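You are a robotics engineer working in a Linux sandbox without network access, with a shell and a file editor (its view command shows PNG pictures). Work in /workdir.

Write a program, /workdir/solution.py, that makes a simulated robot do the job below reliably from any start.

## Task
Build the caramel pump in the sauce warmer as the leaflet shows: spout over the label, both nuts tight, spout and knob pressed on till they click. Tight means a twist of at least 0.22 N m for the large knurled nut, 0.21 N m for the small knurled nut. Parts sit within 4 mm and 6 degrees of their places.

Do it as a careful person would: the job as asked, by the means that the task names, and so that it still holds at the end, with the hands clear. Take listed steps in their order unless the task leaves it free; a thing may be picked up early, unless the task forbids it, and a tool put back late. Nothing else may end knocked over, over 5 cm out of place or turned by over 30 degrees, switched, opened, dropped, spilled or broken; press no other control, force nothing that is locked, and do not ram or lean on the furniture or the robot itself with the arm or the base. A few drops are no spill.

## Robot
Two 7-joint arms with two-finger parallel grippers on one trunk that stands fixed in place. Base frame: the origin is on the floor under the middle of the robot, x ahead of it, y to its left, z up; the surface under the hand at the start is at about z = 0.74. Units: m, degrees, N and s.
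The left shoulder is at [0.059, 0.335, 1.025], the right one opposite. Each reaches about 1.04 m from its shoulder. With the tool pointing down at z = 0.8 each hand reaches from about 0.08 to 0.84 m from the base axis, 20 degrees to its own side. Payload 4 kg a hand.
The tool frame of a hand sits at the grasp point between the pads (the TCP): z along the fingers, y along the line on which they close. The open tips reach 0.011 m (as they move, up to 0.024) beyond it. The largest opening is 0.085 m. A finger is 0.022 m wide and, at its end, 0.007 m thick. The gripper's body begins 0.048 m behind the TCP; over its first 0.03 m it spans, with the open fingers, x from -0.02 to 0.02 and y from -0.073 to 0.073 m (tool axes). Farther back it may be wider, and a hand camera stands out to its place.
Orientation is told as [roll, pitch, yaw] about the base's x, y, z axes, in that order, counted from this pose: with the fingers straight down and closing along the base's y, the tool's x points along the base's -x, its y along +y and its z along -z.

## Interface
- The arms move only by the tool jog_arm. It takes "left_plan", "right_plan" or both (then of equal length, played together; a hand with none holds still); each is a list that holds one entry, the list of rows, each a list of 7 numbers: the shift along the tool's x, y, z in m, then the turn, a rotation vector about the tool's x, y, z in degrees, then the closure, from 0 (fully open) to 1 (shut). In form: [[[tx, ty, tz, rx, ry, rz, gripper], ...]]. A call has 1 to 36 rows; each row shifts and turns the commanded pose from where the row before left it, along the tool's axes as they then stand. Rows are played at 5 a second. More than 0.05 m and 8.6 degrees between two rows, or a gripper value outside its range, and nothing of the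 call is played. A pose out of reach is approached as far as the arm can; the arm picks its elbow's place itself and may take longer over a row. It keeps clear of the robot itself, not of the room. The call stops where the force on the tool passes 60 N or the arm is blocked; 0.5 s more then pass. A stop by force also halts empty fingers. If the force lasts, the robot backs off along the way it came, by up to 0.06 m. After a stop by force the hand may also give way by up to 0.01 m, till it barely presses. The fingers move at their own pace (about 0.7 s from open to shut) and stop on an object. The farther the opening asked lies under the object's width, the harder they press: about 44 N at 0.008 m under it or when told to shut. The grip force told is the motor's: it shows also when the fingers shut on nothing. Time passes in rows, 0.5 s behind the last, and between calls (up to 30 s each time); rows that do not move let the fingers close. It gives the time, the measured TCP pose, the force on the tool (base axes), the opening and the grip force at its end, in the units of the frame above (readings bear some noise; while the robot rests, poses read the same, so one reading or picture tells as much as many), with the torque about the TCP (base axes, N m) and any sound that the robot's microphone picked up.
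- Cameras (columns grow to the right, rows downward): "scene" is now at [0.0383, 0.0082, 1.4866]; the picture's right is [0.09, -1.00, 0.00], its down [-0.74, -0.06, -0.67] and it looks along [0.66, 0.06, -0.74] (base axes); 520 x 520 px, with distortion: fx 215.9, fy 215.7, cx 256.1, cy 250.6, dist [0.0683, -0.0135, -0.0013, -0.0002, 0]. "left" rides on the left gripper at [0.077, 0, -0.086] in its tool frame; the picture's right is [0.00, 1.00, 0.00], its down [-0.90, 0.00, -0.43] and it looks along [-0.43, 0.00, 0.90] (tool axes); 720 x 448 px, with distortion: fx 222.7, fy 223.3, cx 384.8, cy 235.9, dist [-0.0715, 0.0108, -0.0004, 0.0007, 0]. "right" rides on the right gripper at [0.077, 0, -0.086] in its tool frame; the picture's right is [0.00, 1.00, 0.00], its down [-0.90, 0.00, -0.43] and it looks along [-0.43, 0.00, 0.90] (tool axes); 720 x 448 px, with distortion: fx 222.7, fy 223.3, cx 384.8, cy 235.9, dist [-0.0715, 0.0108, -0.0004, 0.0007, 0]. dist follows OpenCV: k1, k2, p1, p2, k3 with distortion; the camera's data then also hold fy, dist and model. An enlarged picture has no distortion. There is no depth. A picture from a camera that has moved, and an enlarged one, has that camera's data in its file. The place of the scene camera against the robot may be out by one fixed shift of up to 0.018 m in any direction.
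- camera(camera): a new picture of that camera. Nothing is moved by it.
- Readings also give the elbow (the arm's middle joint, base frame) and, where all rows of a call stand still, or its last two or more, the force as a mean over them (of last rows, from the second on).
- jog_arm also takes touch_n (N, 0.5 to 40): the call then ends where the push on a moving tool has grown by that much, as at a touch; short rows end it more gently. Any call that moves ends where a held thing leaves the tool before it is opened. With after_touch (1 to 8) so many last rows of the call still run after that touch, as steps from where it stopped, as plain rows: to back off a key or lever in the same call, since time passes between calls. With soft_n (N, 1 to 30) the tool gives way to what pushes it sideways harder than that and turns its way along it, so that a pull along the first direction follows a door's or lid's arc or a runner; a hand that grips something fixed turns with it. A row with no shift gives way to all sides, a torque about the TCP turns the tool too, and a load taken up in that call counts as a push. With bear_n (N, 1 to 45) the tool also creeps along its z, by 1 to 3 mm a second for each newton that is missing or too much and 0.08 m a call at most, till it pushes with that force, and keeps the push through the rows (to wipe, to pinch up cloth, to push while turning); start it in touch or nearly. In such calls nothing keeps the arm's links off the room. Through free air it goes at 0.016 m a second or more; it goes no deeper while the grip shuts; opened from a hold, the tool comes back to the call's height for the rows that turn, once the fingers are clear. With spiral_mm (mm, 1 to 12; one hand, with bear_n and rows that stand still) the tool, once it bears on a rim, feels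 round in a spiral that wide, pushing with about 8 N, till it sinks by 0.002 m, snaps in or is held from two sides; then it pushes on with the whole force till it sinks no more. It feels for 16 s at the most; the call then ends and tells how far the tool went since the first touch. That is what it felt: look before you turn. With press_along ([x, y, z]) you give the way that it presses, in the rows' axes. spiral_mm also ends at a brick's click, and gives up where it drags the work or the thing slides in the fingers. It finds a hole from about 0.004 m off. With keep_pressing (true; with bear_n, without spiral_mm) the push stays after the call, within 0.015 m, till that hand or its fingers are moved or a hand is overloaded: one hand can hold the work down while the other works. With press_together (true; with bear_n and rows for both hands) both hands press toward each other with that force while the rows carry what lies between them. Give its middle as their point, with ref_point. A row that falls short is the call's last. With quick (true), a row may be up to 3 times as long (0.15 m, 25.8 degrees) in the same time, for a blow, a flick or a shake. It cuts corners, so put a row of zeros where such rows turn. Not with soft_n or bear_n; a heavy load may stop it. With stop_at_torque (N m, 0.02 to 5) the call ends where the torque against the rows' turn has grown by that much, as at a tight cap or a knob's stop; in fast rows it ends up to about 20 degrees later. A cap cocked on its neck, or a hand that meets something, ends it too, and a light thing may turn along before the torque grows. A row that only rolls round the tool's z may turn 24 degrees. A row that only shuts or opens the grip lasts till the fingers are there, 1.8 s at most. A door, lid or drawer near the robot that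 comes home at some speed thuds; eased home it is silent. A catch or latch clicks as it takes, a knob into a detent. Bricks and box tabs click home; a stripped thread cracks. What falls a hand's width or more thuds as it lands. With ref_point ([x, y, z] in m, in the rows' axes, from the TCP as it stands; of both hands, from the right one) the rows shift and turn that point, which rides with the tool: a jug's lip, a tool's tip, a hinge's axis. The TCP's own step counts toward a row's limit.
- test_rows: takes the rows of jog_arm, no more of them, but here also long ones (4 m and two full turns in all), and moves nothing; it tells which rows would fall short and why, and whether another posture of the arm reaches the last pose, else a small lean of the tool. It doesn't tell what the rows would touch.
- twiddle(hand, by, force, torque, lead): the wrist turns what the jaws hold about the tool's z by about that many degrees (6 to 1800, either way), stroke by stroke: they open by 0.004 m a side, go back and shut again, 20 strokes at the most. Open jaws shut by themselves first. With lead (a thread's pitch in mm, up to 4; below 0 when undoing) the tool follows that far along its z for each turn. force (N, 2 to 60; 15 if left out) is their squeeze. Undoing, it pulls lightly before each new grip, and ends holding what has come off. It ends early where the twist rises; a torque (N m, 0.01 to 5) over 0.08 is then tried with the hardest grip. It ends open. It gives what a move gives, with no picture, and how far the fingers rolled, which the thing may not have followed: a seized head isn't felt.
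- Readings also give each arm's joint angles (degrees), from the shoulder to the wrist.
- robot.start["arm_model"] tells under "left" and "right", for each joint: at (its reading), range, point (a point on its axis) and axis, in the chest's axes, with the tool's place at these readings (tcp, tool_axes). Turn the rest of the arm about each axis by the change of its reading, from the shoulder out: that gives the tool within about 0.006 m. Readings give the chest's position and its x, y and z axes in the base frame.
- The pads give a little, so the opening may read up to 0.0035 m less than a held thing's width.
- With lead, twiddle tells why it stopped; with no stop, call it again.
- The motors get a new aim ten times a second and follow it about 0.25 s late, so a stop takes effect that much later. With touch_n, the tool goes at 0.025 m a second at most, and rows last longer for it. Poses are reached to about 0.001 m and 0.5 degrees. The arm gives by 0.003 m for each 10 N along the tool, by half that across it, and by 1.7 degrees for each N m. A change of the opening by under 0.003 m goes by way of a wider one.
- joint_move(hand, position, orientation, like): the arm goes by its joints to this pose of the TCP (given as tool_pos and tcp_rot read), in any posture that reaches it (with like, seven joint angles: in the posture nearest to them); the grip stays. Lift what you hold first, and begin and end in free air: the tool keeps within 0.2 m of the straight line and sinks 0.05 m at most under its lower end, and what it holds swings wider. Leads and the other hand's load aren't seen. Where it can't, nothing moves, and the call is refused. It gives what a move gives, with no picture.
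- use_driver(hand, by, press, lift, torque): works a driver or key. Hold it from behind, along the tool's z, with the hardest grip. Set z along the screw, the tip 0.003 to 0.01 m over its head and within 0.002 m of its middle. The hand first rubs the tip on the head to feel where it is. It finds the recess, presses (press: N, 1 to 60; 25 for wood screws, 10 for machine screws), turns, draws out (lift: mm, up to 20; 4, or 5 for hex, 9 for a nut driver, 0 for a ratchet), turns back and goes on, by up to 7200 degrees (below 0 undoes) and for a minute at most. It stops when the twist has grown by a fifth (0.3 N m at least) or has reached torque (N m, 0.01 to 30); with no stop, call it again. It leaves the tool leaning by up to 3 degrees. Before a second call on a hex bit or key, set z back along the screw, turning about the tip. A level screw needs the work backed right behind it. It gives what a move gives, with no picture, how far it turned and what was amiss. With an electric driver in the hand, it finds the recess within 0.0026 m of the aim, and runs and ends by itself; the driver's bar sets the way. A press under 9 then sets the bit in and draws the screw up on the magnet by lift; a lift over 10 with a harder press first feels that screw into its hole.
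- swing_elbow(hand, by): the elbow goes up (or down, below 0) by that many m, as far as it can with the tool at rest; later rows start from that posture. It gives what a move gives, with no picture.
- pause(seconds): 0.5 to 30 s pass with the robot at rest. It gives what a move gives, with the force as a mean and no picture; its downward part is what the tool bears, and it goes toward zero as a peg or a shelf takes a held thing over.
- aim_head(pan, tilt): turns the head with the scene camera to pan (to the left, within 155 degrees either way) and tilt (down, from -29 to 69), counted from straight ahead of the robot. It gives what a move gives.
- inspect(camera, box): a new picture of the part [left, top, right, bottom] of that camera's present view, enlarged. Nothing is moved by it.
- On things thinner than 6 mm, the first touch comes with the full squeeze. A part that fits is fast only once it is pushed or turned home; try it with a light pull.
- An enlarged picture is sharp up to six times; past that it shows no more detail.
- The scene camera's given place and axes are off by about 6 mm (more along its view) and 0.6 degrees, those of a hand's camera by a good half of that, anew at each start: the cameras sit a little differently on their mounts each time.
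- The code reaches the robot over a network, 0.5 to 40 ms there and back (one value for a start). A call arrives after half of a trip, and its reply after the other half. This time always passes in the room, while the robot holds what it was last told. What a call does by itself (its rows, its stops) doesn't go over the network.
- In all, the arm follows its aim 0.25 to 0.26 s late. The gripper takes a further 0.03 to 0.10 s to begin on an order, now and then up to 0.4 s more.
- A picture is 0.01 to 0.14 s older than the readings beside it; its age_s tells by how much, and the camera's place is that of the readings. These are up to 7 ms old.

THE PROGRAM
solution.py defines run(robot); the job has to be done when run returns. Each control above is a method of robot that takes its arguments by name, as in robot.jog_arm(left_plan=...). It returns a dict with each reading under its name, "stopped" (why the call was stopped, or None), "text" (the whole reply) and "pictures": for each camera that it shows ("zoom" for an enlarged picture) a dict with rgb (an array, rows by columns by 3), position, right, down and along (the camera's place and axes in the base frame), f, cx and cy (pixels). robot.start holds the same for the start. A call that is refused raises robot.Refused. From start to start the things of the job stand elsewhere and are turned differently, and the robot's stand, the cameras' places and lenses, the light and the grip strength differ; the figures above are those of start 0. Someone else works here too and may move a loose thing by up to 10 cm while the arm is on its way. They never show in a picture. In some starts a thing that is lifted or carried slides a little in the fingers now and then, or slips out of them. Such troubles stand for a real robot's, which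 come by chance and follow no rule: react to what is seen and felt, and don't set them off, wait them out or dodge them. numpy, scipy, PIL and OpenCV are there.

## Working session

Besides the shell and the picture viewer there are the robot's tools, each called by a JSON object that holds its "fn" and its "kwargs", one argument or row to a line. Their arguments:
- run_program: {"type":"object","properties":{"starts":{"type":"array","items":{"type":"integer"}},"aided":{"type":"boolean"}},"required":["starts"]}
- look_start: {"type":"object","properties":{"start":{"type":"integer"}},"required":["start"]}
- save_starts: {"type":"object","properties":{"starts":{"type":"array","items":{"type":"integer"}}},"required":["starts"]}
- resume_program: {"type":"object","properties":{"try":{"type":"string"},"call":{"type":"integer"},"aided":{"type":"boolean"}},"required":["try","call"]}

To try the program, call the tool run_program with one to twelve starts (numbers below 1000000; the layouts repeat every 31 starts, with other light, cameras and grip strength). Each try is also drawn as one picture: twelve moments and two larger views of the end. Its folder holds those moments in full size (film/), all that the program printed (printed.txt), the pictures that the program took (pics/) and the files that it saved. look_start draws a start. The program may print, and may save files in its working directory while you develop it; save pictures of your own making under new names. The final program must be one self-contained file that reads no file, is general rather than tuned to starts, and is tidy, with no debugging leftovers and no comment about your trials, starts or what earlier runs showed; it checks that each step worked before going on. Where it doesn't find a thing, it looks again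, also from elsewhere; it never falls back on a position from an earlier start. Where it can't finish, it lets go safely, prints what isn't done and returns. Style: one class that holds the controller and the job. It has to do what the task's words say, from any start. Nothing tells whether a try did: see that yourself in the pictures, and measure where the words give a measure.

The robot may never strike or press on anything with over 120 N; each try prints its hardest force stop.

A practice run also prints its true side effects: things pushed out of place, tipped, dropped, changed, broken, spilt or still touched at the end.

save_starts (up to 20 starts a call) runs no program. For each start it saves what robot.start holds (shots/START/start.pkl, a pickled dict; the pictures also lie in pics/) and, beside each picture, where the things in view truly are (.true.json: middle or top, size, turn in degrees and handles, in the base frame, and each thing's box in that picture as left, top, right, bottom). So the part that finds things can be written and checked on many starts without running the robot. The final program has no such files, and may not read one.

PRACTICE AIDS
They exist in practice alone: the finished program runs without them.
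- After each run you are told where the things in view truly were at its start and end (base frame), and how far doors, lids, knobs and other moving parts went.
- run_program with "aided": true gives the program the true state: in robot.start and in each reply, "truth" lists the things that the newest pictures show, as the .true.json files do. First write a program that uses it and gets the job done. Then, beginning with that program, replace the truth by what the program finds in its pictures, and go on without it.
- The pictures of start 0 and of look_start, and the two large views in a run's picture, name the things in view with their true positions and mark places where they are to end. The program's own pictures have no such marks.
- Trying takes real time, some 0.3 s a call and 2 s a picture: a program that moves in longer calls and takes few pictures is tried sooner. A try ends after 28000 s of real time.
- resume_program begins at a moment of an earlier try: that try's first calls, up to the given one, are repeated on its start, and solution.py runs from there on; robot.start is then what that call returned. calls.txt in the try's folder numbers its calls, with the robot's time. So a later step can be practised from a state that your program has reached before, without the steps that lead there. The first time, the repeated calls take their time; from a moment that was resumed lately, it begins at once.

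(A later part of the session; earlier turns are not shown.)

{"fn": "run_program", "kwargs": {
  "starts": [325,326,327,328,329,330,331,332,333,334,335,336]
}}

```text
start 325: the program ran to its end; ended at 1095 s after 500 calls; force stops 0; side effects: none; picture: runs/040_start325/film.png
truly, at the start (base frame, m): sauce well middle [0.457, 0.215, 0.787], turned 42.0 degrees; pump body middle [0.644, 0.184, 0.796], turned -85.0 degrees; large valve ball middle [0.695, 0.122, 0.749], turned -118.0 degrees; small valve ball middle [0.833, -0.368, 0.746], turned 12.0 degrees; pump spring middle [0.722, -0.059, 0.767], turned 133.0 degrees; pump plunger middle [0.708, -0.278, 0.784], turned 93.0 degrees; pump cover middle [0.593, 0.394, 0.745], turned 138.0 degrees; portion collar middle [0.764, -0.285, 0.746], turned -95.0 degrees; portion collar middle [0.601, -0.281, 0.746], turned -10.0 degrees; large knurled nut middle [0.465, -0.008, 0.749], turned -100.0 degrees; small knurled nut middle [0.8, -0.071, 0.749], turned 137.0 degrees; pump spout middle [0.473, -0.288, 0.751], turned 178.0 degrees; brown pump knob middle [0.705, -0.207, 0.752], turned 144.0 degrees; drying board middle [0.424, -0.201, 0.753], turned -94.0 degrees; leaflet middle [0.883, 0.229, 0.873], turned -92.0 degrees
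truly, at the end (base frame, m): sauce well middle [0.611, 0.039, 0.799], turned 90.0 degrees; pump body middle [0.611, 0.039, 0.812], turned -89.0 degrees; large valve ball middle [0.638, 0.039, 0.775], turned -55.0 degrees; small valve ball middle [0.575, 0.038, 0.772], turned 58.0 degrees; pump spring middle [0.639, 0.04, 0.813], turned 105.0 degrees; pump plunger middle [0.639, 0.04, 0.885], turned 118.0 degrees; pump cover middle [0.612, 0.04, 0.852], turned -89.0 degrees; portion collar middle [0.639, 0.04, 0.893], turned -73.0 degrees; portion collar middle [0.639, 0.04, 0.881], turned 45.0 degrees; large knurled nut middle [0.639, 0.04, 0.866], turned -101.0 degrees; small knurled nut middle [0.575, 0.039, 0.866], turned 154.0 degrees; pump spout middle [0.535, 0.039, 0.888], turned -91.0 degrees; brown pump knob middle [0.639, 0.04, 0.93], turned 160.0 degrees
The large nut is no longer seen where it was.
The fingers did not close on the spout.
The fingers did not close on the spout.
The pump is built.

start 326: the program ran to its end; ended at 987 s after 458 calls; force stops 0; side effects: none; picture: runs/040_start326/film.png
truly, at the start (base frame, m): sauce well middle [0.475, 0.1, 0.787], turned -73.0 degrees; pump body middle [0.655, 0.12, 0.796], turned -107.0 degrees; large valve ball middle [0.449, -0.113, 0.749], turned -91.0 degrees; small valve ball middle [0.705, -0.204, 0.746], turned 103.0 degrees; pump spring middle [0.598, -0.425, 0.767], turned -107.0 degrees; pump plunger middle [0.542, -0.511, 0.784], turned -34.0 degrees; pump cover middle [0.522, 0.392, 0.745], turned 162.0 degrees; portion collar middle [0.731, -0.155, 0.746], turned 154.0 degrees; portion collar middle [0.729, 0.013, 0.746], turned 91.0 degrees;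 large knurled nut middle [0.354, -0.095, 0.749], turned 123.0 degrees; small knurled nut middle [0.418, -0.102, 0.749], turned 105.0 degrees; pump spout middle [0.753, -0.331, 0.749], turned 100.0 degrees; brown pump knob middle [0.616, -0.358, 0.752], turned 8.0 degrees; drying board middle [0.525, -0.325, 0.753], turned -90.0 degrees; leaflet middle [0.882, 0.15, 0.873], turned -89.0 degrees
truly, at the end (base frame, m): sauce well middle [0.611, -0.06, 0.799], turned -91.0 degrees; pump body middle [0.611, -0.06, 0.812], turned -92.0 degrees; large valve ball middle [0.64, -0.061, 0.775], turned -38.0 degrees; small valve ball middle [0.576, -0.058, 0.772], turned 113.0 degrees; pump spring middle [0.64, -0.061, 0.813], turned -66.0 degrees; pump plunger middle [0.64, -0.06, 0.885], turned 12.0 degrees; pump cover middle [0.611, -0.059, 0.852], turned -91.0 degrees; portion collar middle [0.64, -0.06, 0.881], turned -157.0 degrees; portion collar middle [0.639, -0.06, 0.893], turned 159.0 degrees; large knurled nut middle [0.639, -0.06, 0.866], turned 95.0 degrees; small knurled nut middle [0.575, -0.058, 0.866], turned 89.0 degrees; pump spout middle [0.536, -0.059, 0.888], turned -89.0 degrees; brown pump knob middle [0.64, -0.06, 0.93], turned 43.0 degrees; drying board middle [0.525, -0.325, 0.753], turned -90.0 degrees; red tape gun middle [0.417, 0.895, 0.769], turned -70.0 degrees
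The pump is built.

start 327: the program ran to its end; ended at 952 s after 454 calls; force stops 0; side effects: none; picture: runs/040_start327/film.png
truly, at the start (base frame, m): sauce well middle [0.668, 0.075, 0.787], turned -18.0 degrees; pump body middle [0.615, 0.227, 0.796], turned 97.0 degrees; large valve ball middle [0.783, -0.303, 0.749], turned 96.0 degrees; pump spring middle [0.641, -0.287, 0.767], turned -8.0 degrees; pump plunger middle [0.694, -0.256, 0.784], turned 150.0 degrees; pump cover middle [0.408, 0.002, 0.745], turned -62.0 degrees; portion collar middle [0.756, -0.2, 0.746], turned 162.0 degrees; portion collar middle [0.832, -0.326, 0.746], turned 157.0 degrees; large knurled nut middle [0.492, -0.186, 0.749], turned 90.0 degrees; small knurled nut middle [0.388, -0.154, 0.749], turned 69.0 degrees; pump spout middle [0.657, -0.585, 0.749], turned 112.0 degrees; brown pump knob middle [0.848, -0.42, 0.752], turned 88.0 degrees; drying board middle [0.525, -0.375, 0.753], turned -90.0 degrees
truly, at the end (base frame, m): sauce well middle [0.611, -0.11, 0.799], turned -89.0 degrees; pump body middle [0.61, -0.11, 0.812], turned -89.0 degrees; large valve ball middle [0.638, -0.109, 0.775], turned 2.0 degrees; pump spring middle [0.639, -0.11, 0.813], turned 23.0 degrees; pump plunger middle [0.639, -0.109, 0.885], turned 153.0 degrees; pump cover middle [0.611, -0.11, 0.852], turned -89.0 degrees; portion collar middle [0.639, -0.109, 0.881], turned 176.0 degrees; portion collar middle [0.639, -0.11, 0.893], turned 138.0 degrees; large knurled nut middle [0.638, -0.11, 0.866], turned 22.0 degrees; small knurled nut middle [0.574, -0.111, 0.866], turned 54.0 degrees; pump spout middle [0.535, -0.111, 0.888], turned -91.0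 degrees; brown pump knob middle [0.639, -0.109, 0.93], turned 103.0 degrees; red tape gun middle [0.418, 0.844, 0.769], turned -70.0 degrees; drying board middle [0.525, -0.375, 0.753], turned -90.0 degrees
The cover slipped out of the fingers.
The second collar is no longer seen where it was.
The pump is built.

start 328: the program ran to its end; ended at 978 s after 473 calls; force stops 0; side effects: none; picture: runs/040_start328/film.png
truly, at the start (base frame, m): sauce well middle [0.539, 0.155, 0.787], turned -93.0 degrees; pump body middle [0.701, 0.213, 0.796], turned -64.0 degrees; large valve ball middle [0.526, 0.08, 0.749], turned 99.0 degrees; small valve ball middle [0.447, 0.009, 0.746], turned 156.0 degrees; pump spring middle [0.487, -0.438, 0.767], turned 13.0 degrees; pump plunger middle [0.456, -0.145, 0.784], turned 176.0 degrees; pump cover middle [0.5, 0.286, 0.745], turned 29.0 degrees; portion collar middle [0.69, -0.414, 0.746], turned 89.0 degrees; portion collar middle [0.703, -0.215, 0.746], turned 146.0 degrees; large knurled nut middle [0.466, -0.304, 0.749], turned 9.0 degrees; small knurled nut middle [0.873, -0.299, 0.749], turned -50.0 degrees; pump spout middle [0.741, -0.436, 0.749], turned 122.0 degrees; brown pump knob middle [0.786, -0.183, 0.752], turned 97.0 degrees; drying board middle [0.575, -0.275, 0.753], turned -90.0 degrees
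truly, at the end (base frame, m): sauce well middle [0.66, -0.01, 0.799], turned -89.0 degrees; pump body middle [0.66, -0.01, 0.812], turned -88.0 degrees; large valve ball middle [0.688, -0.008, 0.775], turned -40.0 degrees; small valve ball middle [0.624, -0.012, 0.772], turned -144.0 degrees; pump spring middle [0.688, -0.01, 0.813], turned 90.0 degrees; pump plunger middle [0.688, -0.008, 0.885], turned -138.0 degrees; pump cover middle [0.66, -0.01, 0.852], turned -89.0 degrees; portion collar middle [0.688, -0.009, 0.893], turned 136.0 degrees; portion collar middle [0.688, -0.008, 0.881], turned 173.0 degrees; large knurled nut middle [0.688, -0.009, 0.866], turned 107.0 degrees; small knurled nut middle [0.624, -0.011, 0.866], turned -31.0 degrees; pump spout middle [0.584, -0.011, 0.888], turned -89.0 degrees; brown pump knob middle [0.688, -0.008, 0.93], turned 112.0 degrees
The pump is built.

start 329: the program ran to its end; ended at 1004 s after 462 calls; force stops 0; side effects: none; picture: runs/040_start329/film.png
truly, at the start (base frame, m): sauce well middle [0.704, 0.107, 0.787], turned 46.0 degrees; pump body middle [0.551, 0.129, 0.796], turned -85.0 degrees; large valve ball middle [0.642, -0.388, 0.749], turned -66.0 degrees; small valve ball middle [0.601, -0.302, 0.754], turned -117.0 degrees; pump spring middle [0.494, -0.294, 0.752], turned -91.0 degrees; pump plunger middle [0.442, -0.2, 0.784], turned 132.0 degrees; pump cover middle [0.65, 0.31, 0.745], turned 134.0 degrees; portion collar middle [0.767, -0.381, 0.746], turned 68.0 degrees; portion collar middle [0.42, -0.136, 0.746], turned 69.0 degrees; large knurled nut middle [0.469, -0.022, 0.749], turned -110.0 degrees; small knurled nut middle [0.403, -0.306,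 0.749], turned 175.0 degrees; pump spout middle [0.877, -0.267, 0.749], turned -129.0 degrees; brown pump knob middle [0.693, -0.244, 0.752], turned -140.0 degrees; drying board middle [0.568, -0.323, 0.753], turned -89.0 degrees; leaflet middle [0.911, 0.123, 0.873], turned -98.0 degrees
truly, at the end (base frame, m): sauce well middle [0.661, -0.06, 0.799], turned 89.0 degrees; pump body middle [0.661, -0.06, 0.812], turned -91.0 degrees; large valve ball middle [0.689, -0.061, 0.775], turned -45.0 degrees; small valve ball middle [0.626, -0.059, 0.772], turned -23.0 degrees; pump spring middle [0.689, -0.061, 0.813], turned -19.0 degrees; pump plunger middle [0.69, -0.061, 0.885], turned 85.0 degrees; pump cover middle [0.661, -0.061, 0.852], turned -91.0 degrees; portion collar middle [0.69, -0.061, 0.893], turned 98.0 degrees; portion collar middle [0.69, -0.062, 0.881], turned -3.0 degrees; large knurled nut middle [0.689, -0.061, 0.866], turned -165.0 degrees; small knurled nut middle [0.625, -0.06, 0.866], turned -168.0 degrees; pump spout middle [0.586, -0.06, 0.888], turned -90.0 degrees; brown pump knob middle [0.69, -0.061, 0.93], turned -121.0 degrees; red tape gun middle [0.468, 0.894, 0.769], turned -70.0 degrees; drying board middle [0.568, -0.323, 0.753], turned -89.0 degrees
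The spout slipped out of the fingers.
The pump is built.

start 330: the program ran to its end; ended at 1014 s after 465 calls; force stops 0; side effects: none; picture: runs/040_start330/film.png
truly, at the start (base frame, m): sauce well middle [0.568, 0.114, 0.787], turned -169.0 degrees; pump body middle [0.727, 0.135, 0.796], turned 166.0 degrees; large valve ball middle [0.479, 0.105, 0.749], turned 81.0 degrees; small valve ball middle [0.687, -0.241, 0.746], turned 160.0 degrees; pump spring middle [0.873, -0.321, 0.767], turned -151.0 degrees; pump plunger middle [0.579, -0.143, 0.749], turned -82.0 degrees; pump cover middle [0.652, 0.288, 0.745], turned -160.0 degrees; portion collar middle [0.84, -0.269, 0.746], turned -67.0 degrees; portion collar middle [0.562, -0.53, 0.746], turned -123.0 degrees; large knurled nut middle [0.501, -0.094, 0.749], turned 79.0 degrees; small knurled nut middle [0.645, -0.411, 0.749], turned 108.0 degrees; pump spout middle [0.81, -0.456, 0.749], turned -82.0 degrees; brown pump knob middle [0.738, -0.268, 0.752], turned -40.0 degrees
truly, at the end (base frame, m): sauce well middle [0.659, -0.06, 0.799], turned -90.0 degrees; pump body middle [0.658, -0.059, 0.812], turned -89.0 degrees; large valve ball middle [0.686, -0.059, 0.775], turned 0.0 degrees; small valve ball middle [0.622, -0.061, 0.772], turned 128.0 degrees; pump plunger middle [0.687, -0.059, 0.885], turned -101.0 degrees; pump cover middle [0.659, -0.06, 0.852], turned -89.0 degrees; portion collar middle [0.686, -0.059, 0.893], turned -22.0 degrees; portion collar middle [0.687, -0.059, 0.881], turned -83.0 degrees; large knurled nut middle [0.686, -0.059, 0.866], turned 110.0 degrees; small knurled nut middle [0.622, -0.06, 0.866], turned 141.0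 degrees; pump spout middle [0.583, -0.06, 0.888], turned -90.0 degrees; brown pump knob middle [0.687, -0.059, 0.93], turned -14.0 degrees; red tape gun middle [0.467, 0.895, 0.769], turned -70.0 degrees; drying board middle [0.575, -0.325, 0.753], turned -90.0 degrees
The pump is built.

start 331: the program ran to its end; ended at 1032 s after 511 calls; force stops 0; side effects: none; picture: runs/040_start331/film.png
truly, at the start (base frame, m): sauce well middle [0.612, 0.19, 0.787], turned -101.0 degrees; pump body middle [0.455, 0.253, 0.796], turned -5.0 degrees; large valve ball middle [0.629, -0.056, 0.749], turned 117.0 degrees; small valve ball middle [0.685, -0.329, 0.746], turned -171.0 degrees; pump spring middle [0.695, -0.159, 0.767], turned 178.0 degrees; pump plunger middle [0.681, -0.079, 0.784], turned 161.0 degrees; pump cover middle [0.625, 0.389, 0.745], turned -20.0 degrees; portion collar middle [0.435, -0.196, 0.746], turned -106.0 degrees; portion collar middle [0.678, -0.442, 0.746], turned 56.0 degrees; large knurled nut middle [0.444, -0.001, 0.749], turned 55.0 degrees; small knurled nut middle [0.622, -0.146, 0.749], turned -127.0 degrees; pump spout middle [0.59, -0.344, 0.749], turned 122.0 degrees; brown pump knob middle [0.74, -0.252, 0.752], turned -84.0 degrees; drying board middle [0.525, -0.225, 0.753], turned -90.0 degrees
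truly, at the end (base frame, m): sauce well middle [0.611, 0.04, 0.799], turned -91.0 degrees; pump body middle [0.61, 0.04, 0.812], turned -92.0 degrees; large valve ball middle [0.638, 0.04, 0.775], turned 4.0 degrees; small valve ball middle [0.574, 0.042, 0.772], turned -115.0 degrees; pump spring middle [0.639, 0.039, 0.813], turned -156.0 degrees; pump plunger middle [0.638, 0.039, 0.885], turned 169.0 degrees; pump cover middle [0.611, 0.04, 0.852], turned -92.0 degrees; portion collar middle [0.638, 0.039, 0.881], turned -174.0 degrees; portion collar middle [0.638, 0.039, 0.893], turned 115.0 degrees; large knurled nut middle [0.638, 0.039, 0.866], turned 43.0 degrees; small knurled nut middle [0.574, 0.042, 0.866], turned -141.0 degrees; pump spout middle [0.534, 0.041, 0.888], turned -89.0 degrees; brown pump knob middle [0.638, 0.039, 0.93], turned -57.0 degrees
The pump is built.

start 332: the program ran to its end; ended at 1119 s after 548 calls; force stops 0; side effects: none; picture: runs/040_start332/film.png
truly, at the start (base frame, m): sauce well middle [0.651, -0.026, 0.787], turned 10.0 degrees; pump body middle [0.459, 0.063, 0.796], turned 67.0 degrees; large valve ball middle [0.792, -0.239, 0.749], turned -53.0 degrees; small valve ball middle [0.426, -0.202, 0.746], turned 15.0 degrees; pump spring middle [0.518, -0.371, 0.752], turned 106.0 degrees; pump plunger middle [0.462, -0.123, 0.784], turned -5.0 degrees; pump cover middle [0.603, 0.147, 0.745], turned -143.0 degrees; portion collar middle [0.765, -0.508, 0.746], turned 28.0 degrees; portion collar middle [0.597, -0.496, 0.746], turned 88.0 degrees; large knurled nut middle [0.761, -0.222, 0.749], turned 116.0 degrees; small knurled nut middle [0.554, -0.61, 0.749], turned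 -55.0 degrees; pump spout middle [0.754, -0.306, 0.749], turned -80.0 degrees; brown pump knob middle [0.656, -0.341, 0.752], turned 11.0 degrees; leaflet middle [0.838, 0.147, 0.873], turned -92.0 degrees; drying board middle [0.464, -0.446, 0.753], turned -83.0 degrees
truly, at the end (base frame, m): sauce well middle [0.611, -0.16, 0.799], turned -91.0 degrees; pump body middle [0.611, -0.16, 0.812], turned -91.0 degrees; large valve ball middle [0.639, -0.161, 0.775], turned 15.0 degrees; small valve ball middle [0.575, -0.159, 0.772], turned 26.0 degrees; pump spring middle [0.639, -0.16, 0.813], turned -173.0 degrees; pump plunger middle [0.64, -0.161, 0.885], turned -18.0 degrees; pump cover middle [0.612, -0.16, 0.852], turned -92.0 degrees; portion collar middle [0.64, -0.161, 0.893], turned 62.0 degrees; portion collar middle [0.64, -0.161, 0.881], turned 106.0 degrees; large knurled nut middle [0.639, -0.161, 0.866], turned 102.0 degrees; small knurled nut middle [0.575, -0.159, 0.866], turned -178.0 degrees; pump spout middle [0.536, -0.16, 0.888], turned -89.0 degrees; brown pump knob middle [0.64, -0.161, 0.93], turned 27.0 degrees; drying board middle [0.463, -0.446, 0.753], turned -83.0 degrees; red tape gun middle [0.418, 0.795, 0.769], turned -70.0 degrees; shipping label middle [0.605, 0.85, 0.815], turned -90.0 degrees
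The cover is no longer seen where it was.
The small nut slipped out of the fingers.
The small nut slipped out of the fingers.
The pump is built.

start 333: the program ran to its end; ended at 979 s after 458 calls; force stops 0; side effects: none; picture: runs/040_start333/film.png
truly, at the start (base frame, m): sauce well middle [0.555, 0.155, 0.787], turned -107.0 degrees; pump body middle [0.69, 0.355, 0.796], turned -24.0 degrees; large valve ball middle [0.51, 0.03, 0.749], turned 131.0 degrees; small valve ball middle [0.719, -0.326, 0.746], turned -172.0 degrees; pump spring middle [0.677, -0.526, 0.767], turned 153.0 degrees; pump plunger middle [0.688, -0.273, 0.784], turned -173.0 degrees; pump cover middle [0.545, 0.37, 0.745], turned -156.0 degrees; portion collar middle [0.494, -0.054, 0.746], turned -90.0 degrees; portion collar middle [0.721, -0.118, 0.746], turned 41.0 degrees; large knurled nut middle [0.674, 0.138, 0.749], turned 136.0 degrees; small knurled nut middle [0.657, -0.348, 0.749], turned 106.0 degrees; pump spout middle [0.816, -0.446, 0.749], turned 117.0 degrees; brown pump knob middle [0.823, -0.168, 0.752], turned -159.0 degrees; drying board middle [0.575, -0.275, 0.753], turned -90.0 degrees
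truly, at the end (base frame, m): sauce well middle [0.661, -0.01, 0.799], turned -91.0 degrees; pump body middle [0.662, -0.011, 0.812], turned -91.0 degrees; large valve ball middle [0.69, -0.012, 0.775], turned 162.0 degrees; pump spring middle [0.689, -0.011, 0.813], turned -164.0 degrees; pump plunger middle [0.69, -0.011, 0.885], turned -144.0 degrees; pump cover middle [0.662, -0.011, 0.852], turned -90.0 degrees; portion collar middle [0.691, -0.011, 0.881], turned -92.0 degrees; portion collar middle [0.691, -0.011, 0.893], turned -16.0 degrees; large knurled nut middle [0.69, -0.011, 0.866], turned 111.0 degrees; small knurled nut middle [0.626, -0.011, 0.866], turned 94.0 degrees; pump spout middle [0.586, -0.011, 0.888], turned -89.0 degrees; brown pump knob middle [0.691, -0.011, 0.93], turned -144.0 degrees
The pump is built.

start 334: the program ran to its end; ended at 953 s after 438 calls; force stops 0; side effects: none; picture: runs/040_start334/film.png
truly, at the start (base frame, m): sauce well middle [0.654, 0.207, 0.787], turned -13.0 degrees; pump body middle [0.651, 0.376, 0.796], turned -146.0 degrees; large valve ball middle [0.444, 0.155, 0.749], turned 132.0 degrees; small valve ball middle [0.627, -0.237, 0.746], turned 0.0 degrees; pump spring middle [0.702, -0.286, 0.767], turned 61.0 degrees; pump plunger middle [0.436, -0.181, 0.784], turned -19.0 degrees; pump cover middle [0.5, 0.326, 0.745], turned -146.0 degrees; portion collar middle [0.674, -0.04, 0.746], turned -153.0 degrees; portion collar middle [0.638, -0.323, 0.746], turned 38.0 degrees; large knurled nut middle [0.634, -0.145, 0.749], turned 31.0 degrees; small knurled nut middle [0.455, 0.089, 0.749], turned 74.0 degrees; pump spout middle [0.81, -0.205, 0.749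], turned 48.0 degrees; brown pump knob middle [0.655, -0.417, 0.752], turned 36.0 degrees; drying board middle [0.525, -0.225, 0.753], turned -90.0 degrees; leaflet middle [0.882, 0.28, 0.873], turned -86.0 degrees
truly, at the end (base frame, m): sauce well middle [0.609, 0.04, 0.799], turned -89.0 degrees; pump body middle [0.609, 0.04, 0.812], turned -88.0 degrees; large valve ball middle [0.637, 0.041, 0.775], turned 156.0 degrees; small valve ball middle [0.574, 0.039, 0.772], turned -13.0 degrees; pump spring middle [0.637, 0.042, 0.813], turned 93.0 degrees; pump plunger middle [0.636, 0.041, 0.885], turned -59.0 degrees; pump cover middle [0.609, 0.041, 0.852], turned -88.0 degrees; portion collar middle [0.636, 0.041, 0.893], turned -164.0 degrees; portion collar middle [0.636, 0.041, 0.881], turned 29.0 degrees; large knurled nut middle [0.637, 0.041, 0.866], turned 39.0 degrees; small knurled nut middle [0.573, 0.039, 0.866], turned 79.0 degrees; pump spout middle [0.533, 0.04, 0.888], turned -91.0 degrees; brown pump knob middle [0.635, 0.04, 0.93], turned 78.0 degrees
The pump is built.

start 335: the program ran to its end; ended at 1108 s after 537 calls; force stops 0; side effects: none; picture: runs/040_start335/film.png
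truly, at the start (base frame, m): sauce well middle [0.52, 0.036, 0.787], turned 97.0 degrees; pump body middle [0.437, 0.195, 0.796], turned 8.0 degrees; large valve ball middle [0.7, 0.026, 0.749], turned -39.0 degrees; pump spring middle [0.751, -0.07, 0.767], turned -78.0 degrees; pump plunger middle [0.623, -0.276, 0.784], turned -43.0 degrees; pump cover middle [0.671, 0.133, 0.745], turned 15.0 degrees; portion collar middle [0.616, -0.21, 0.746], turned -132.0 degrees; portion collar middle [0.695, -0.29, 0.746], turned -132.0 degrees; large knurled nut middle [0.432, -0.337, 0.749], turned 161.0 degrees; small knurled nut middle [0.771, -0.276, 0.749], turned -109.0 degrees; pump spout middle [0.479, -0.579, 0.749], turned -134.0 degrees; brown pump knob middle [0.824, -0.455, 0.752], turned -63.0 degrees; drying board middle [0.525, -0.375, 0.753], turned -90.0 degrees
truly, at the end (base frame, m): sauce well middle [0.61, -0.11, 0.799], turned 89.0 degrees; pump body middle [0.611, -0.11, 0.812], turned -91.0 degrees; large valve ball middle [0.639, -0.111, 0.775], turned 21.0 degrees; pump spring middle [0.638, -0.111, 0.813], turned -81.0 degrees; pump plunger middle [0.639, -0.111, 0.885], turned -38.0 degrees; pump cover middle [0.611, -0.11, 0.852], turned -92.0 degrees; portion collar middle [0.639, -0.111, 0.881], turned 126.0 degrees; portion collar middle [0.639, -0.111, 0.893], turned -87.0 degrees; large knurled nut middle [0.639, -0.111, 0.866], turned 165.0 degrees; small knurled nut middle [0.575, -0.11, 0.866], turned -78.0 degrees; pump spout middle [0.535, -0.109, 0.888], turned -90.0 degrees; brown pump knob middle [0.639, -0.11, 0.93], turned -32.0 degrees; red tape gun middle [0.417, 0.845, 0.769], turned -70.0 degrees; drying board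 middle [0.525, -0.375, 0.753], turned -90.0 degrees
The small nut did not go in.
The small nut did not go in.
The small nut did not go in.
The small nut did not go in.
The small nut did not go in.
The small nut slipped out of the fingers.
The spout slipped out of the fingers.
The first collar did not go in.
The pump is built.

start 336: the program ran to its end; ended at 1003 s after 472 calls; force stops 0; side effects: none; picture: runs/040_start336/film.png
truly, at the start (base frame, m): sauce well middle [0.672, 0.206, 0.787], turned -156.0 degrees; pump body middle [0.606, 0.333, 0.796], turned -73.0 degrees; large valve ball middle [0.437, -0.292, 0.749], turned 5.0 degrees; pump spring middle [0.637, -0.172, 0.767], turned -57.0 degrees; pump plunger middle [0.726, -0.032, 0.784], turned 6.0 degrees; pump cover middle [0.468, 0.179, 0.745], turned -3.0 degrees; portion collar middle [0.864, -0.272, 0.746], turned 171.0 degrees; portion collar middle [0.598, -0.483, 0.746], turned 115.0 degrees; large knurled nut middle [0.443, -0.07, 0.749], turned -136.0 degrees; small knurled nut middle [0.647, -0.042, 0.749], turned 162.0 degrees; pump spout middle [0.724, -0.357, 0.749], turned -86.0 degrees; brown pump knob middle [0.705, -0.231, 0.752], turned -169.0 degrees; drying board middle [0.525, -0.225, 0.753], turned -90.0 degrees
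truly, at the end (base frame, m): sauce well middle [0.61, 0.039, 0.799], turned -90.0 degrees; pump body middle [0.611, 0.039, 0.812], turned -89.0 degrees; large valve ball middle [0.639, 0.039, 0.775], turned -42.0 degrees; pump spring middle [0.639, 0.04, 0.813], turned -36.0 degrees; pump plunger middle [0.639, 0.039, 0.885], turned 48.0 degrees; pump cover middle [0.611, 0.04, 0.852], turned -89.0 degrees; portion collar middle [0.638, 0.04, 0.893], turned 177.0 degrees; portion collar middle [0.639, 0.04, 0.881], turned 174.0 degrees; large knurled nut middle [0.639, 0.04, 0.866], turned 149.0 degrees; small knurled nut middle [0.575, 0.039, 0.866], turned 91.0 degrees; pump spout middle [0.535, 0.038, 0.888], turned -89.0 degrees; brown pump knob middle [0.639, 0.039, 0.93], turned -153.0 degrees
The pump is built.
```

```bash
cd /workdir; cat dev/sheet.py; ls runs/040_start335; ls runs/040_start335/pics | wc -l; python dev/sheet.py v/s040.png 040_start327:0.61:-0.11 040_start330:0.658:-0.059 040_start333:0.662:-0.011 040_start335:0.611:-0.11 040_start336:0.611:0.039
```

```text
import sys,json,glob,numpy as np,cv2
# usage: sheet.py out.png  run:x:y ...
rows=[]
for a in sys.argv[2:]:
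    run,x,y=a.split(':');x=float(x);y=float(y)
    P=[]
    for f in sorted(glob.glob(f'runs/{run}/pics/*_zoom.json'),key=lambda f:int(f.split('/')[-1].split('_')[0])):
        j=json.load(open(f));P.append((f[:-4]+'png',j))
    def crop(f,j,p,half):
        R=np.array([j['right'],j['down'],j['along']]);r=R@(np.array(p)-j['position'])
        u,v=j['f']*r[:2]/r[2]+[j['cx'],j['cy']];h=int(half*j['f']/r[2])
        im=cv2.getRectSubPix(cv2.imread(f),(2*h,2*h),(float(u),float(v)));im=cv2.resize(im,(190,190))
        im=(255*(im/255.)**.7).astype(np.uint8)
        cv2.putText(im,run[-3:]+' #'+f.split('/')[-1][:3],(3,14),0,.5,(0,255,255),1);return im
    def down(dx):
        return [(f,j) for f,j in P if np.hypot(j['position'][0]-x-dx,j['position'][1]-y)<.012 and j['position'][2]<1.07]
    s=down(-.036);l=down(.028)
    blank=np.zeros((190,190,3),np.uint8)
    rows.append(np.hstack([crop(*s[0],(x-.036,y,.78),.035) if s else blank,crop(*l[0],(x+.028,y,.785),.04) if l else blank,crop(*P[-1],(x-.01,y,.89),.075)]))
while len(rows)%2: rows.append(0*rows[0])
cv2.imwrite(sys.argv[1],np.vstack([np.hstack(rows[i:i+2]) for i in range(0,len(rows),2)]))
calls.txt
film
film.png
pics
printed.txt
solution.py
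188
```

View /workdir/v/s040.png

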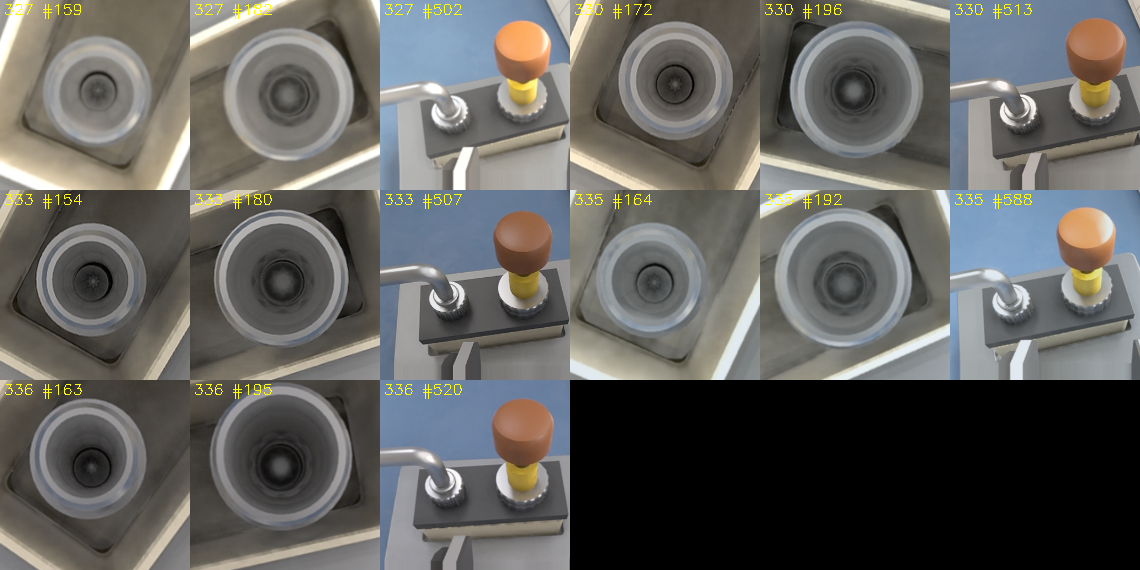

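View /workdir/runs/040_start335/film.png

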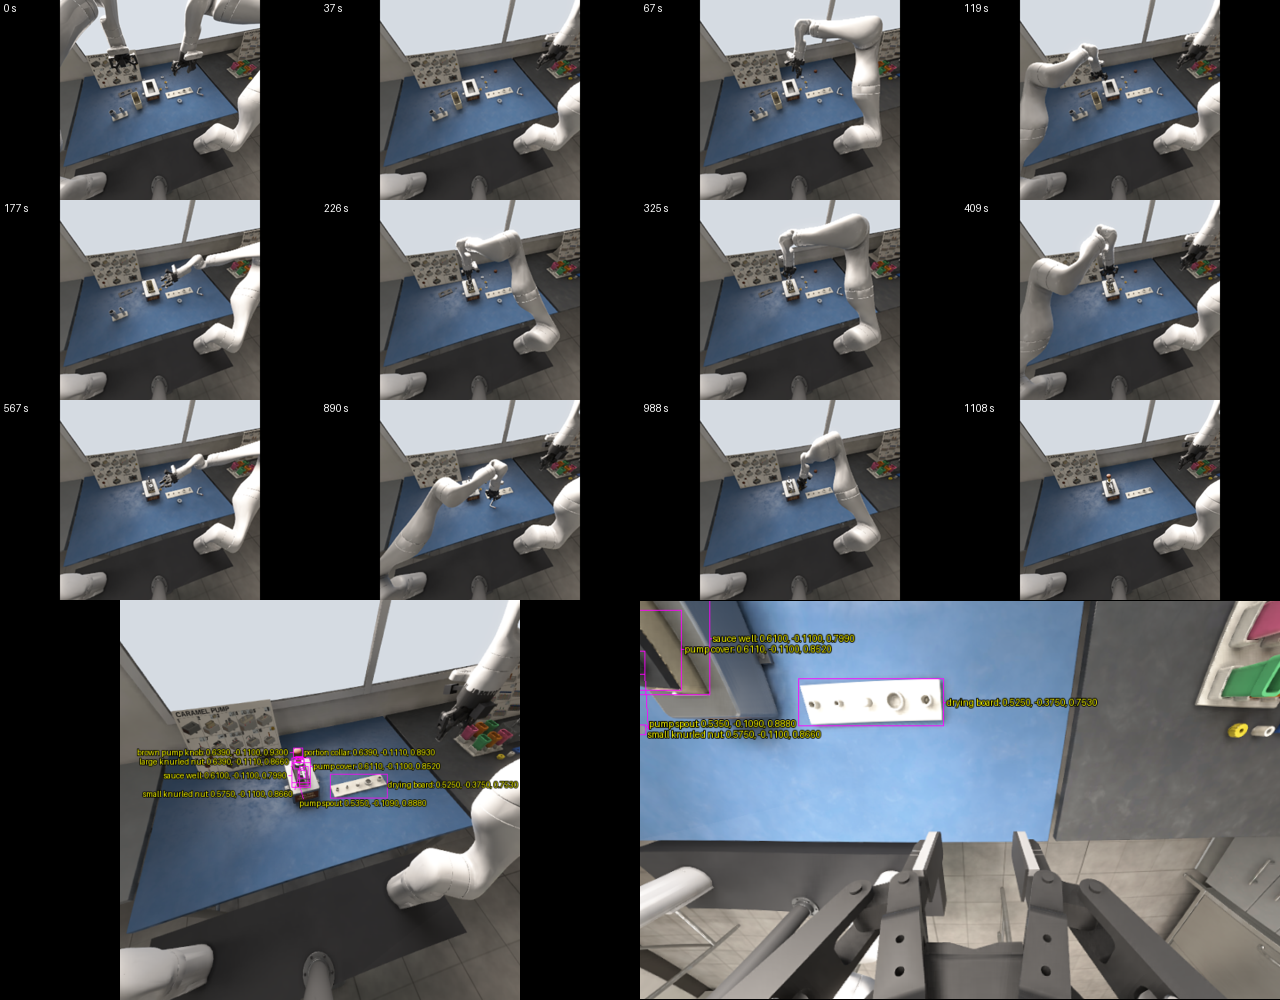

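```bash
cd /workdir; sed 's/crop(\*l\[0\],(x+.028,y,.785),.04)/crop(*l[-1],(x+.028,y,.82),.04)/' dev/sheet.py > dev/sheet2.py; python dev/sheet2.py v/s040b.png 040_start330:0.658:-0.059 040_start331:0.61:0.04; head -5 runs/040_start335/calls.txt | cut -c1-250; grep -n twiddle runs/040_start335/calls.txt | cut -c1-300; sed -n 1690,1905p solution.py
```

```text
1 0.8 s jog_arm
2 7.0 s joint_move
3 7.8 s jog_arm
4 13.8 s joint_move
5 16.2 s jog_arm
343:343 640.0 s twiddle
345:345 677.0 s twiddle
385:385 800.5 s twiddle
387:387 839.3 s twiddle

    def pick(self, thing, move):
        """Take a thing as planned, after a last look, and lift it."""
        hand, grasp, spot = move.hand, move.grasp, move.grasp.site
        self.opening[hand] = spot.opening
        thing.misses += 1
        if not self.travel(hand, backed(thing.pose @ move.take, grasp.approach)):
            self.failed_grasps.append((hand, thing.pose @ move.take))
            return False
        view = self.snap(hand, place(thing.pose, thing.points))
        self.explain(view, thing)
        pose = self.fit(thing, thing.pose, [view] + thing.views, self.resting_play(thing.pose))
        found_again = thing.lodged or norm(thing.pose[:3, 3] - thing.missed_at) < 0.005
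        if (not found_again and self.share_seen(thing, pose, view) > 0.5
                and self.rate(thing, pose[None], [view])[0] < FAINT):
            print(f'The {thing.name} is no longer seen where it was.')
            thing.missed_at = thing.pose[:3, 3]
            self.follow(hand, [backed(self.aim[hand], 0.02)])
            return False
        thing.pose, tool = pose, pose @ move.take
        reached = (self.settle(hand, backed(tool, grasp.approach), 1.2 * MM)
                   and self.follow(hand, [backed(tool, 3 * MM)], step=0.005, touch_n=6)
                   and self.settle(hand, tool))
        asked = spot.width - 3.5 * MM if spot.hold == 'pinch' else 0
        thing.least_gap = max(spot.width - 4 * MM, asked + 0.5 * MM)
        thing.grip_opening = spot.opening
        if reached:
            self.set_fingers(hand, asked)
        if not reached or not thing.least_gap < self.gap(hand) < spot.width + 3 * MM:
            if not (reached and self.tell_balls_apart(thing, self.gap(hand))):
                print(f'The fingers did not close on the {thing.name}.')
                self.failed_grasps.append((hand, tool))
            self.set_fingers(hand, spot.opening)
            self.follow(hand, [backed(tool, grasp.approach)], step=0.01)
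            return False
        move.origin = tool @ np.linalg.inv(move.leave)
        missed = (np.linalg.inv(self.pose(hand)) @ tool)[:3, 3] * [1, 0, 1]
        thing.grip = frame(missed) @ np.linalg.inv(move.leave)
        thing.pose, thing.lodged, self.held = None, False, thing
        if not self.follow(hand, [shifted(tool, 0.02 * Z)], step=0.005, touch_n=20):
            return False
        thing.misses = 0
        return True

    def tell_balls_apart(self, thing, width):
        """Let the balls change names if the one between the fingers has the other's width."""
        for other in (self.things[name] for name in BALLS if thing.name in BALLS):
            loose = other is not thing and other.name not in self.built
            if loose and abs(width - other.size) < 2 * MM:
                thing.pose, other.pose = other.pose, thing.pose
                return True
        return False

    def share_seen(self, thing, pose, view):
        """How much of a thing's outline in this pose a view can show."""
        points, shown = outline(thing, place(np.linalg.inv(pose), self.camera(view)[None, :3, 3]))
        return self.unhidden(thing, view, place(pose, points[shown])).mean()

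    def tool_for(self, pose, height):
        """The tool's pose that holds the held thing in this pose, but with its origin that high."""
        return shifted(pose, (height - pose[2, 3]) * Z) @ np.linalg.inv(self.held.grip)

    def held_height(self, hand):
        return (self.pose(hand) @ self.held.grip)[2, 3]

    def sink(self, hand, pose, height, step, touch):
        """Lower the held thing in this pose to that height; False if it touches on the way."""
        return self.follow(hand, [self.tool_for(pose, height)], step=step, touch_n=touch)

    def let_go(self, move):
        """Open the fingers and draw them back from the thing that they held."""
        hand, thing, self.held = move.hand, self.held, None
        thing.pose, self.aim[hand] = self.pose(hand) @ thing.grip, self.pose(hand)
        self.set_fingers(hand, move.grasp.site.opening)
        self.follow(hand, [backed(self.aim[hand], move.grasp.approach)], step=0.01)

    def set_down(self, move, pose):
        """Stand the held thing in this pose, lowering it until it touches."""
        hand, thing, height = move.hand, self.held, pose[2, 3]
        if not self.travel(hand, self.tool_for(pose, height + 0.025)):
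            return False
        if self.sink(hand, pose, height + 0.008, 0.005, 3):
            self.sink(hand, pose, height - 0.006, 0.002, 3)
        self.let_go(move)
        thing.pose, thing.laid = shifted(pose, (thing.pose - pose)[:3, 3] * [1, 1, 0]), True
        return True

    def bear(self, hand, force, rows, path=()):
        """Let the hand creep straight down until it pushes with that force, and keep it so."""
        down = (-self.aim[hand][2, :3]).tolist()
        return self.follow(hand, path, 0.004, rows, bear_n=force, press_along=down)

    def drag(self, thing):
        """Draw a thing that no grasp gets at into the open, with a light push on its top."""
        print(f'The {thing.name} cannot be taken where it lies.')
        hand, opening, path = self.plan_drag(thing)
        self.opening[hand], thing.misses = opening, 0
        self.failed_grasps.append((hand, path[0]))
        if (self.travel(hand, shifted(path[0], 0.03 * Z))
                and self.settle(hand, shifted(path[0], 0.008 * Z))):
            self.follow(hand, [shifted(path[0], -0.008 * Z)], step=0.002, touch_n=2)
            path = shifted(path, (self.aim[hand] - path[0])[2, 3] * Z)
            self.bear(hand, 3, 0, [path[0], path[0], *path])
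            self.follow(hand, [shifted(self.aim[hand], 0.04 * Z)], step=0.01)
            tips = backed(path, -fingertip(opening))[:, :3, 3]
            thing.pose = shifted(thing.pose, 0.8 * (tips[-1] - tips[0]))
            thing.dropped = thing.may_lie = True
        self.set_fingers(hand, FULL_OPENING)

    def insert(self, move, step):
        """Bring the held thing over its seat and put it in; try again if it catches on the rim.
        One that passes the rim and still misses its seat is askew in the fingers."""
        hand, thing, seat = move.hand, self.held, self.seat(step)
        top = self.threshold(step)
        if not self.travel(hand, self.tool_for(seat, top + 0.02)):
            return False
        nudges, thing.tries = np.roll(NUDGES, -thing.tries, 0), thing.tries + 1
        for nudge in nudges:
            if self.lower(hand, step, shifted(seat, nudge)):
                self.let_go(move)
                return True
            print(f'The {thing.name} did not go in.')
            height = self.held_height(hand)
            askew = height < step.entry - 0.008 and not step.pressed
            above = shifted(self.pose(hand), (top + 0.015 - height) * Z)
            if not self.follow(hand, [above], step=0.008) or askew:
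                return False
        return False

    def lower(self, hand, step, pose):
        """One try at putting the held thing in; True if it got to where it is to be let go."""
        if step.part in OVER_THE_ROD:
            tip, tube = self.rod_tip(), place(self.things['body'].pose, LARGE_TUBE * MM * X[None])
            threaded = shifted(pose, (tip - tube[0]) * [1, 1, 0])
            way = [self.tool_for(threaded, tip[2] - 0.022), self.tool_for(pose, step.entry + 0.012)]
            if not (self.settle(hand, self.tool_for(threaded, tip[2] + 0.006))
                    and self.follow(hand, way, step=0.005, touch_n=5)):
                return False
        if not (self.sink(hand, pose, step.entry + 0.006, 0.005, 4)
                and self.settle(hand, self.tool_for(pose, step.entry + 0.003), 0.45 * MM)):
            return False
        if step.seat < step.release:
            self.sink(hand, pose, step.release + MM, 0.003, 3)
            return self.held_height(hand) < step.release + 0.005
        self.snapped = False
        for force in step.pushes:
            before = self.held_height(hand)
            self.bear(hand, force, int(np.clip((before - step.seat) / 0.0028 + 5, 8, 28)))
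            height = self.held_height(hand)
            if self.snapped if step.pressed else abs(height - step.seat) < 0.0025:
                return True
            if height < step.seat - 0.005 or (height > step.entry - 0.003 and force > 5):
                return False
        return height < step.seat + 0.01 and not step.pressed

    def carry(self, thing, move, step):
        """Take a thing and leave it as planned; if that fails, put it back or at least down."""
        hand = move.hand
        try:
            done = self.pick(thing, move) and (
                self.insert(move, step) if step and move.final else self.set_down(move, move.end))
            if self.held:
                self.failed_grasps += [(hand, end @ move.leave) for end in (move.origin, move.end)]
            return done
        finally:
            if self.held and not self.set_down(move, move.origin):
                self.sink(hand, self.pose(hand) @ thing.grip, TABLE, 0.005, 3)
                self.let_go(move)

    def bring(self, thing, step=None):
        """One move of a thing toward its seat, or out of the way; True once it is there."""
        self.locate(thing)
        goal, rise = None, 0
        if step:
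            goal = shifted(self.seat(step), (step.release - step.seat) * Z)
            rise = self.threshold(step) + 0.025 - step.release
        move = self.plan(thing, goal, rise)
        if move is None or thing.misses > 3:
            self.drag(thing)
            return False
        try:
            return self.carry(thing, move, step) and move.final
        except InterruptedError as slip:
            print(slip)
            self.failed_grasps.append((move.hand, move.origin @ move.leave))
            return False

    # ----------------------------------------------------------------------------- the job

    def rod_tip(self):
        return place(self.things['plunger'].pose, 88 * MM * Z[None])[0]

    def threshold(self, step):
        """The height that a part has to clear on its way to its seat."""
        return self.rod_tip()[2] if step.part in OVER_THE_ROD else step.entry

    def seat(self, step):
        """The pose in which a part is to end."""
        base = self.things[step.base].pose
        if step.base == 'plunger':
            origin = self.rod_tip()
        else:
            origin = place(base, np.array([[step.offset, 0, step.entry - base[2, 3]]]))[0]
        from_label = self.things['warmer'].pose[:3, 0]
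        lengthwise = base[:3, 0] if step.base in ('well', 'body') else from_label
        x, y, _ = lengthwise * np.sign(dot(lengthwise, from_label))
        return frame([*origin[:2], step.seat], turn(np.degrees(np.arctan2(y, x)) * Z))

    def clear(self, support):
        """Take away whatever loose part lies on or in a thing."""
        for thing in self.others(support):
            if not thing.sites or thing.name in self.built or support.pose is None:
                continue
            foot = centre_of(thing, thing.pose) * [1, 1, 0]
            rest = [name for name in self.things if name != support.name]
            over = -self.clearance(self.height_map(0, rest), foot[None]) > TABLE + MM
```

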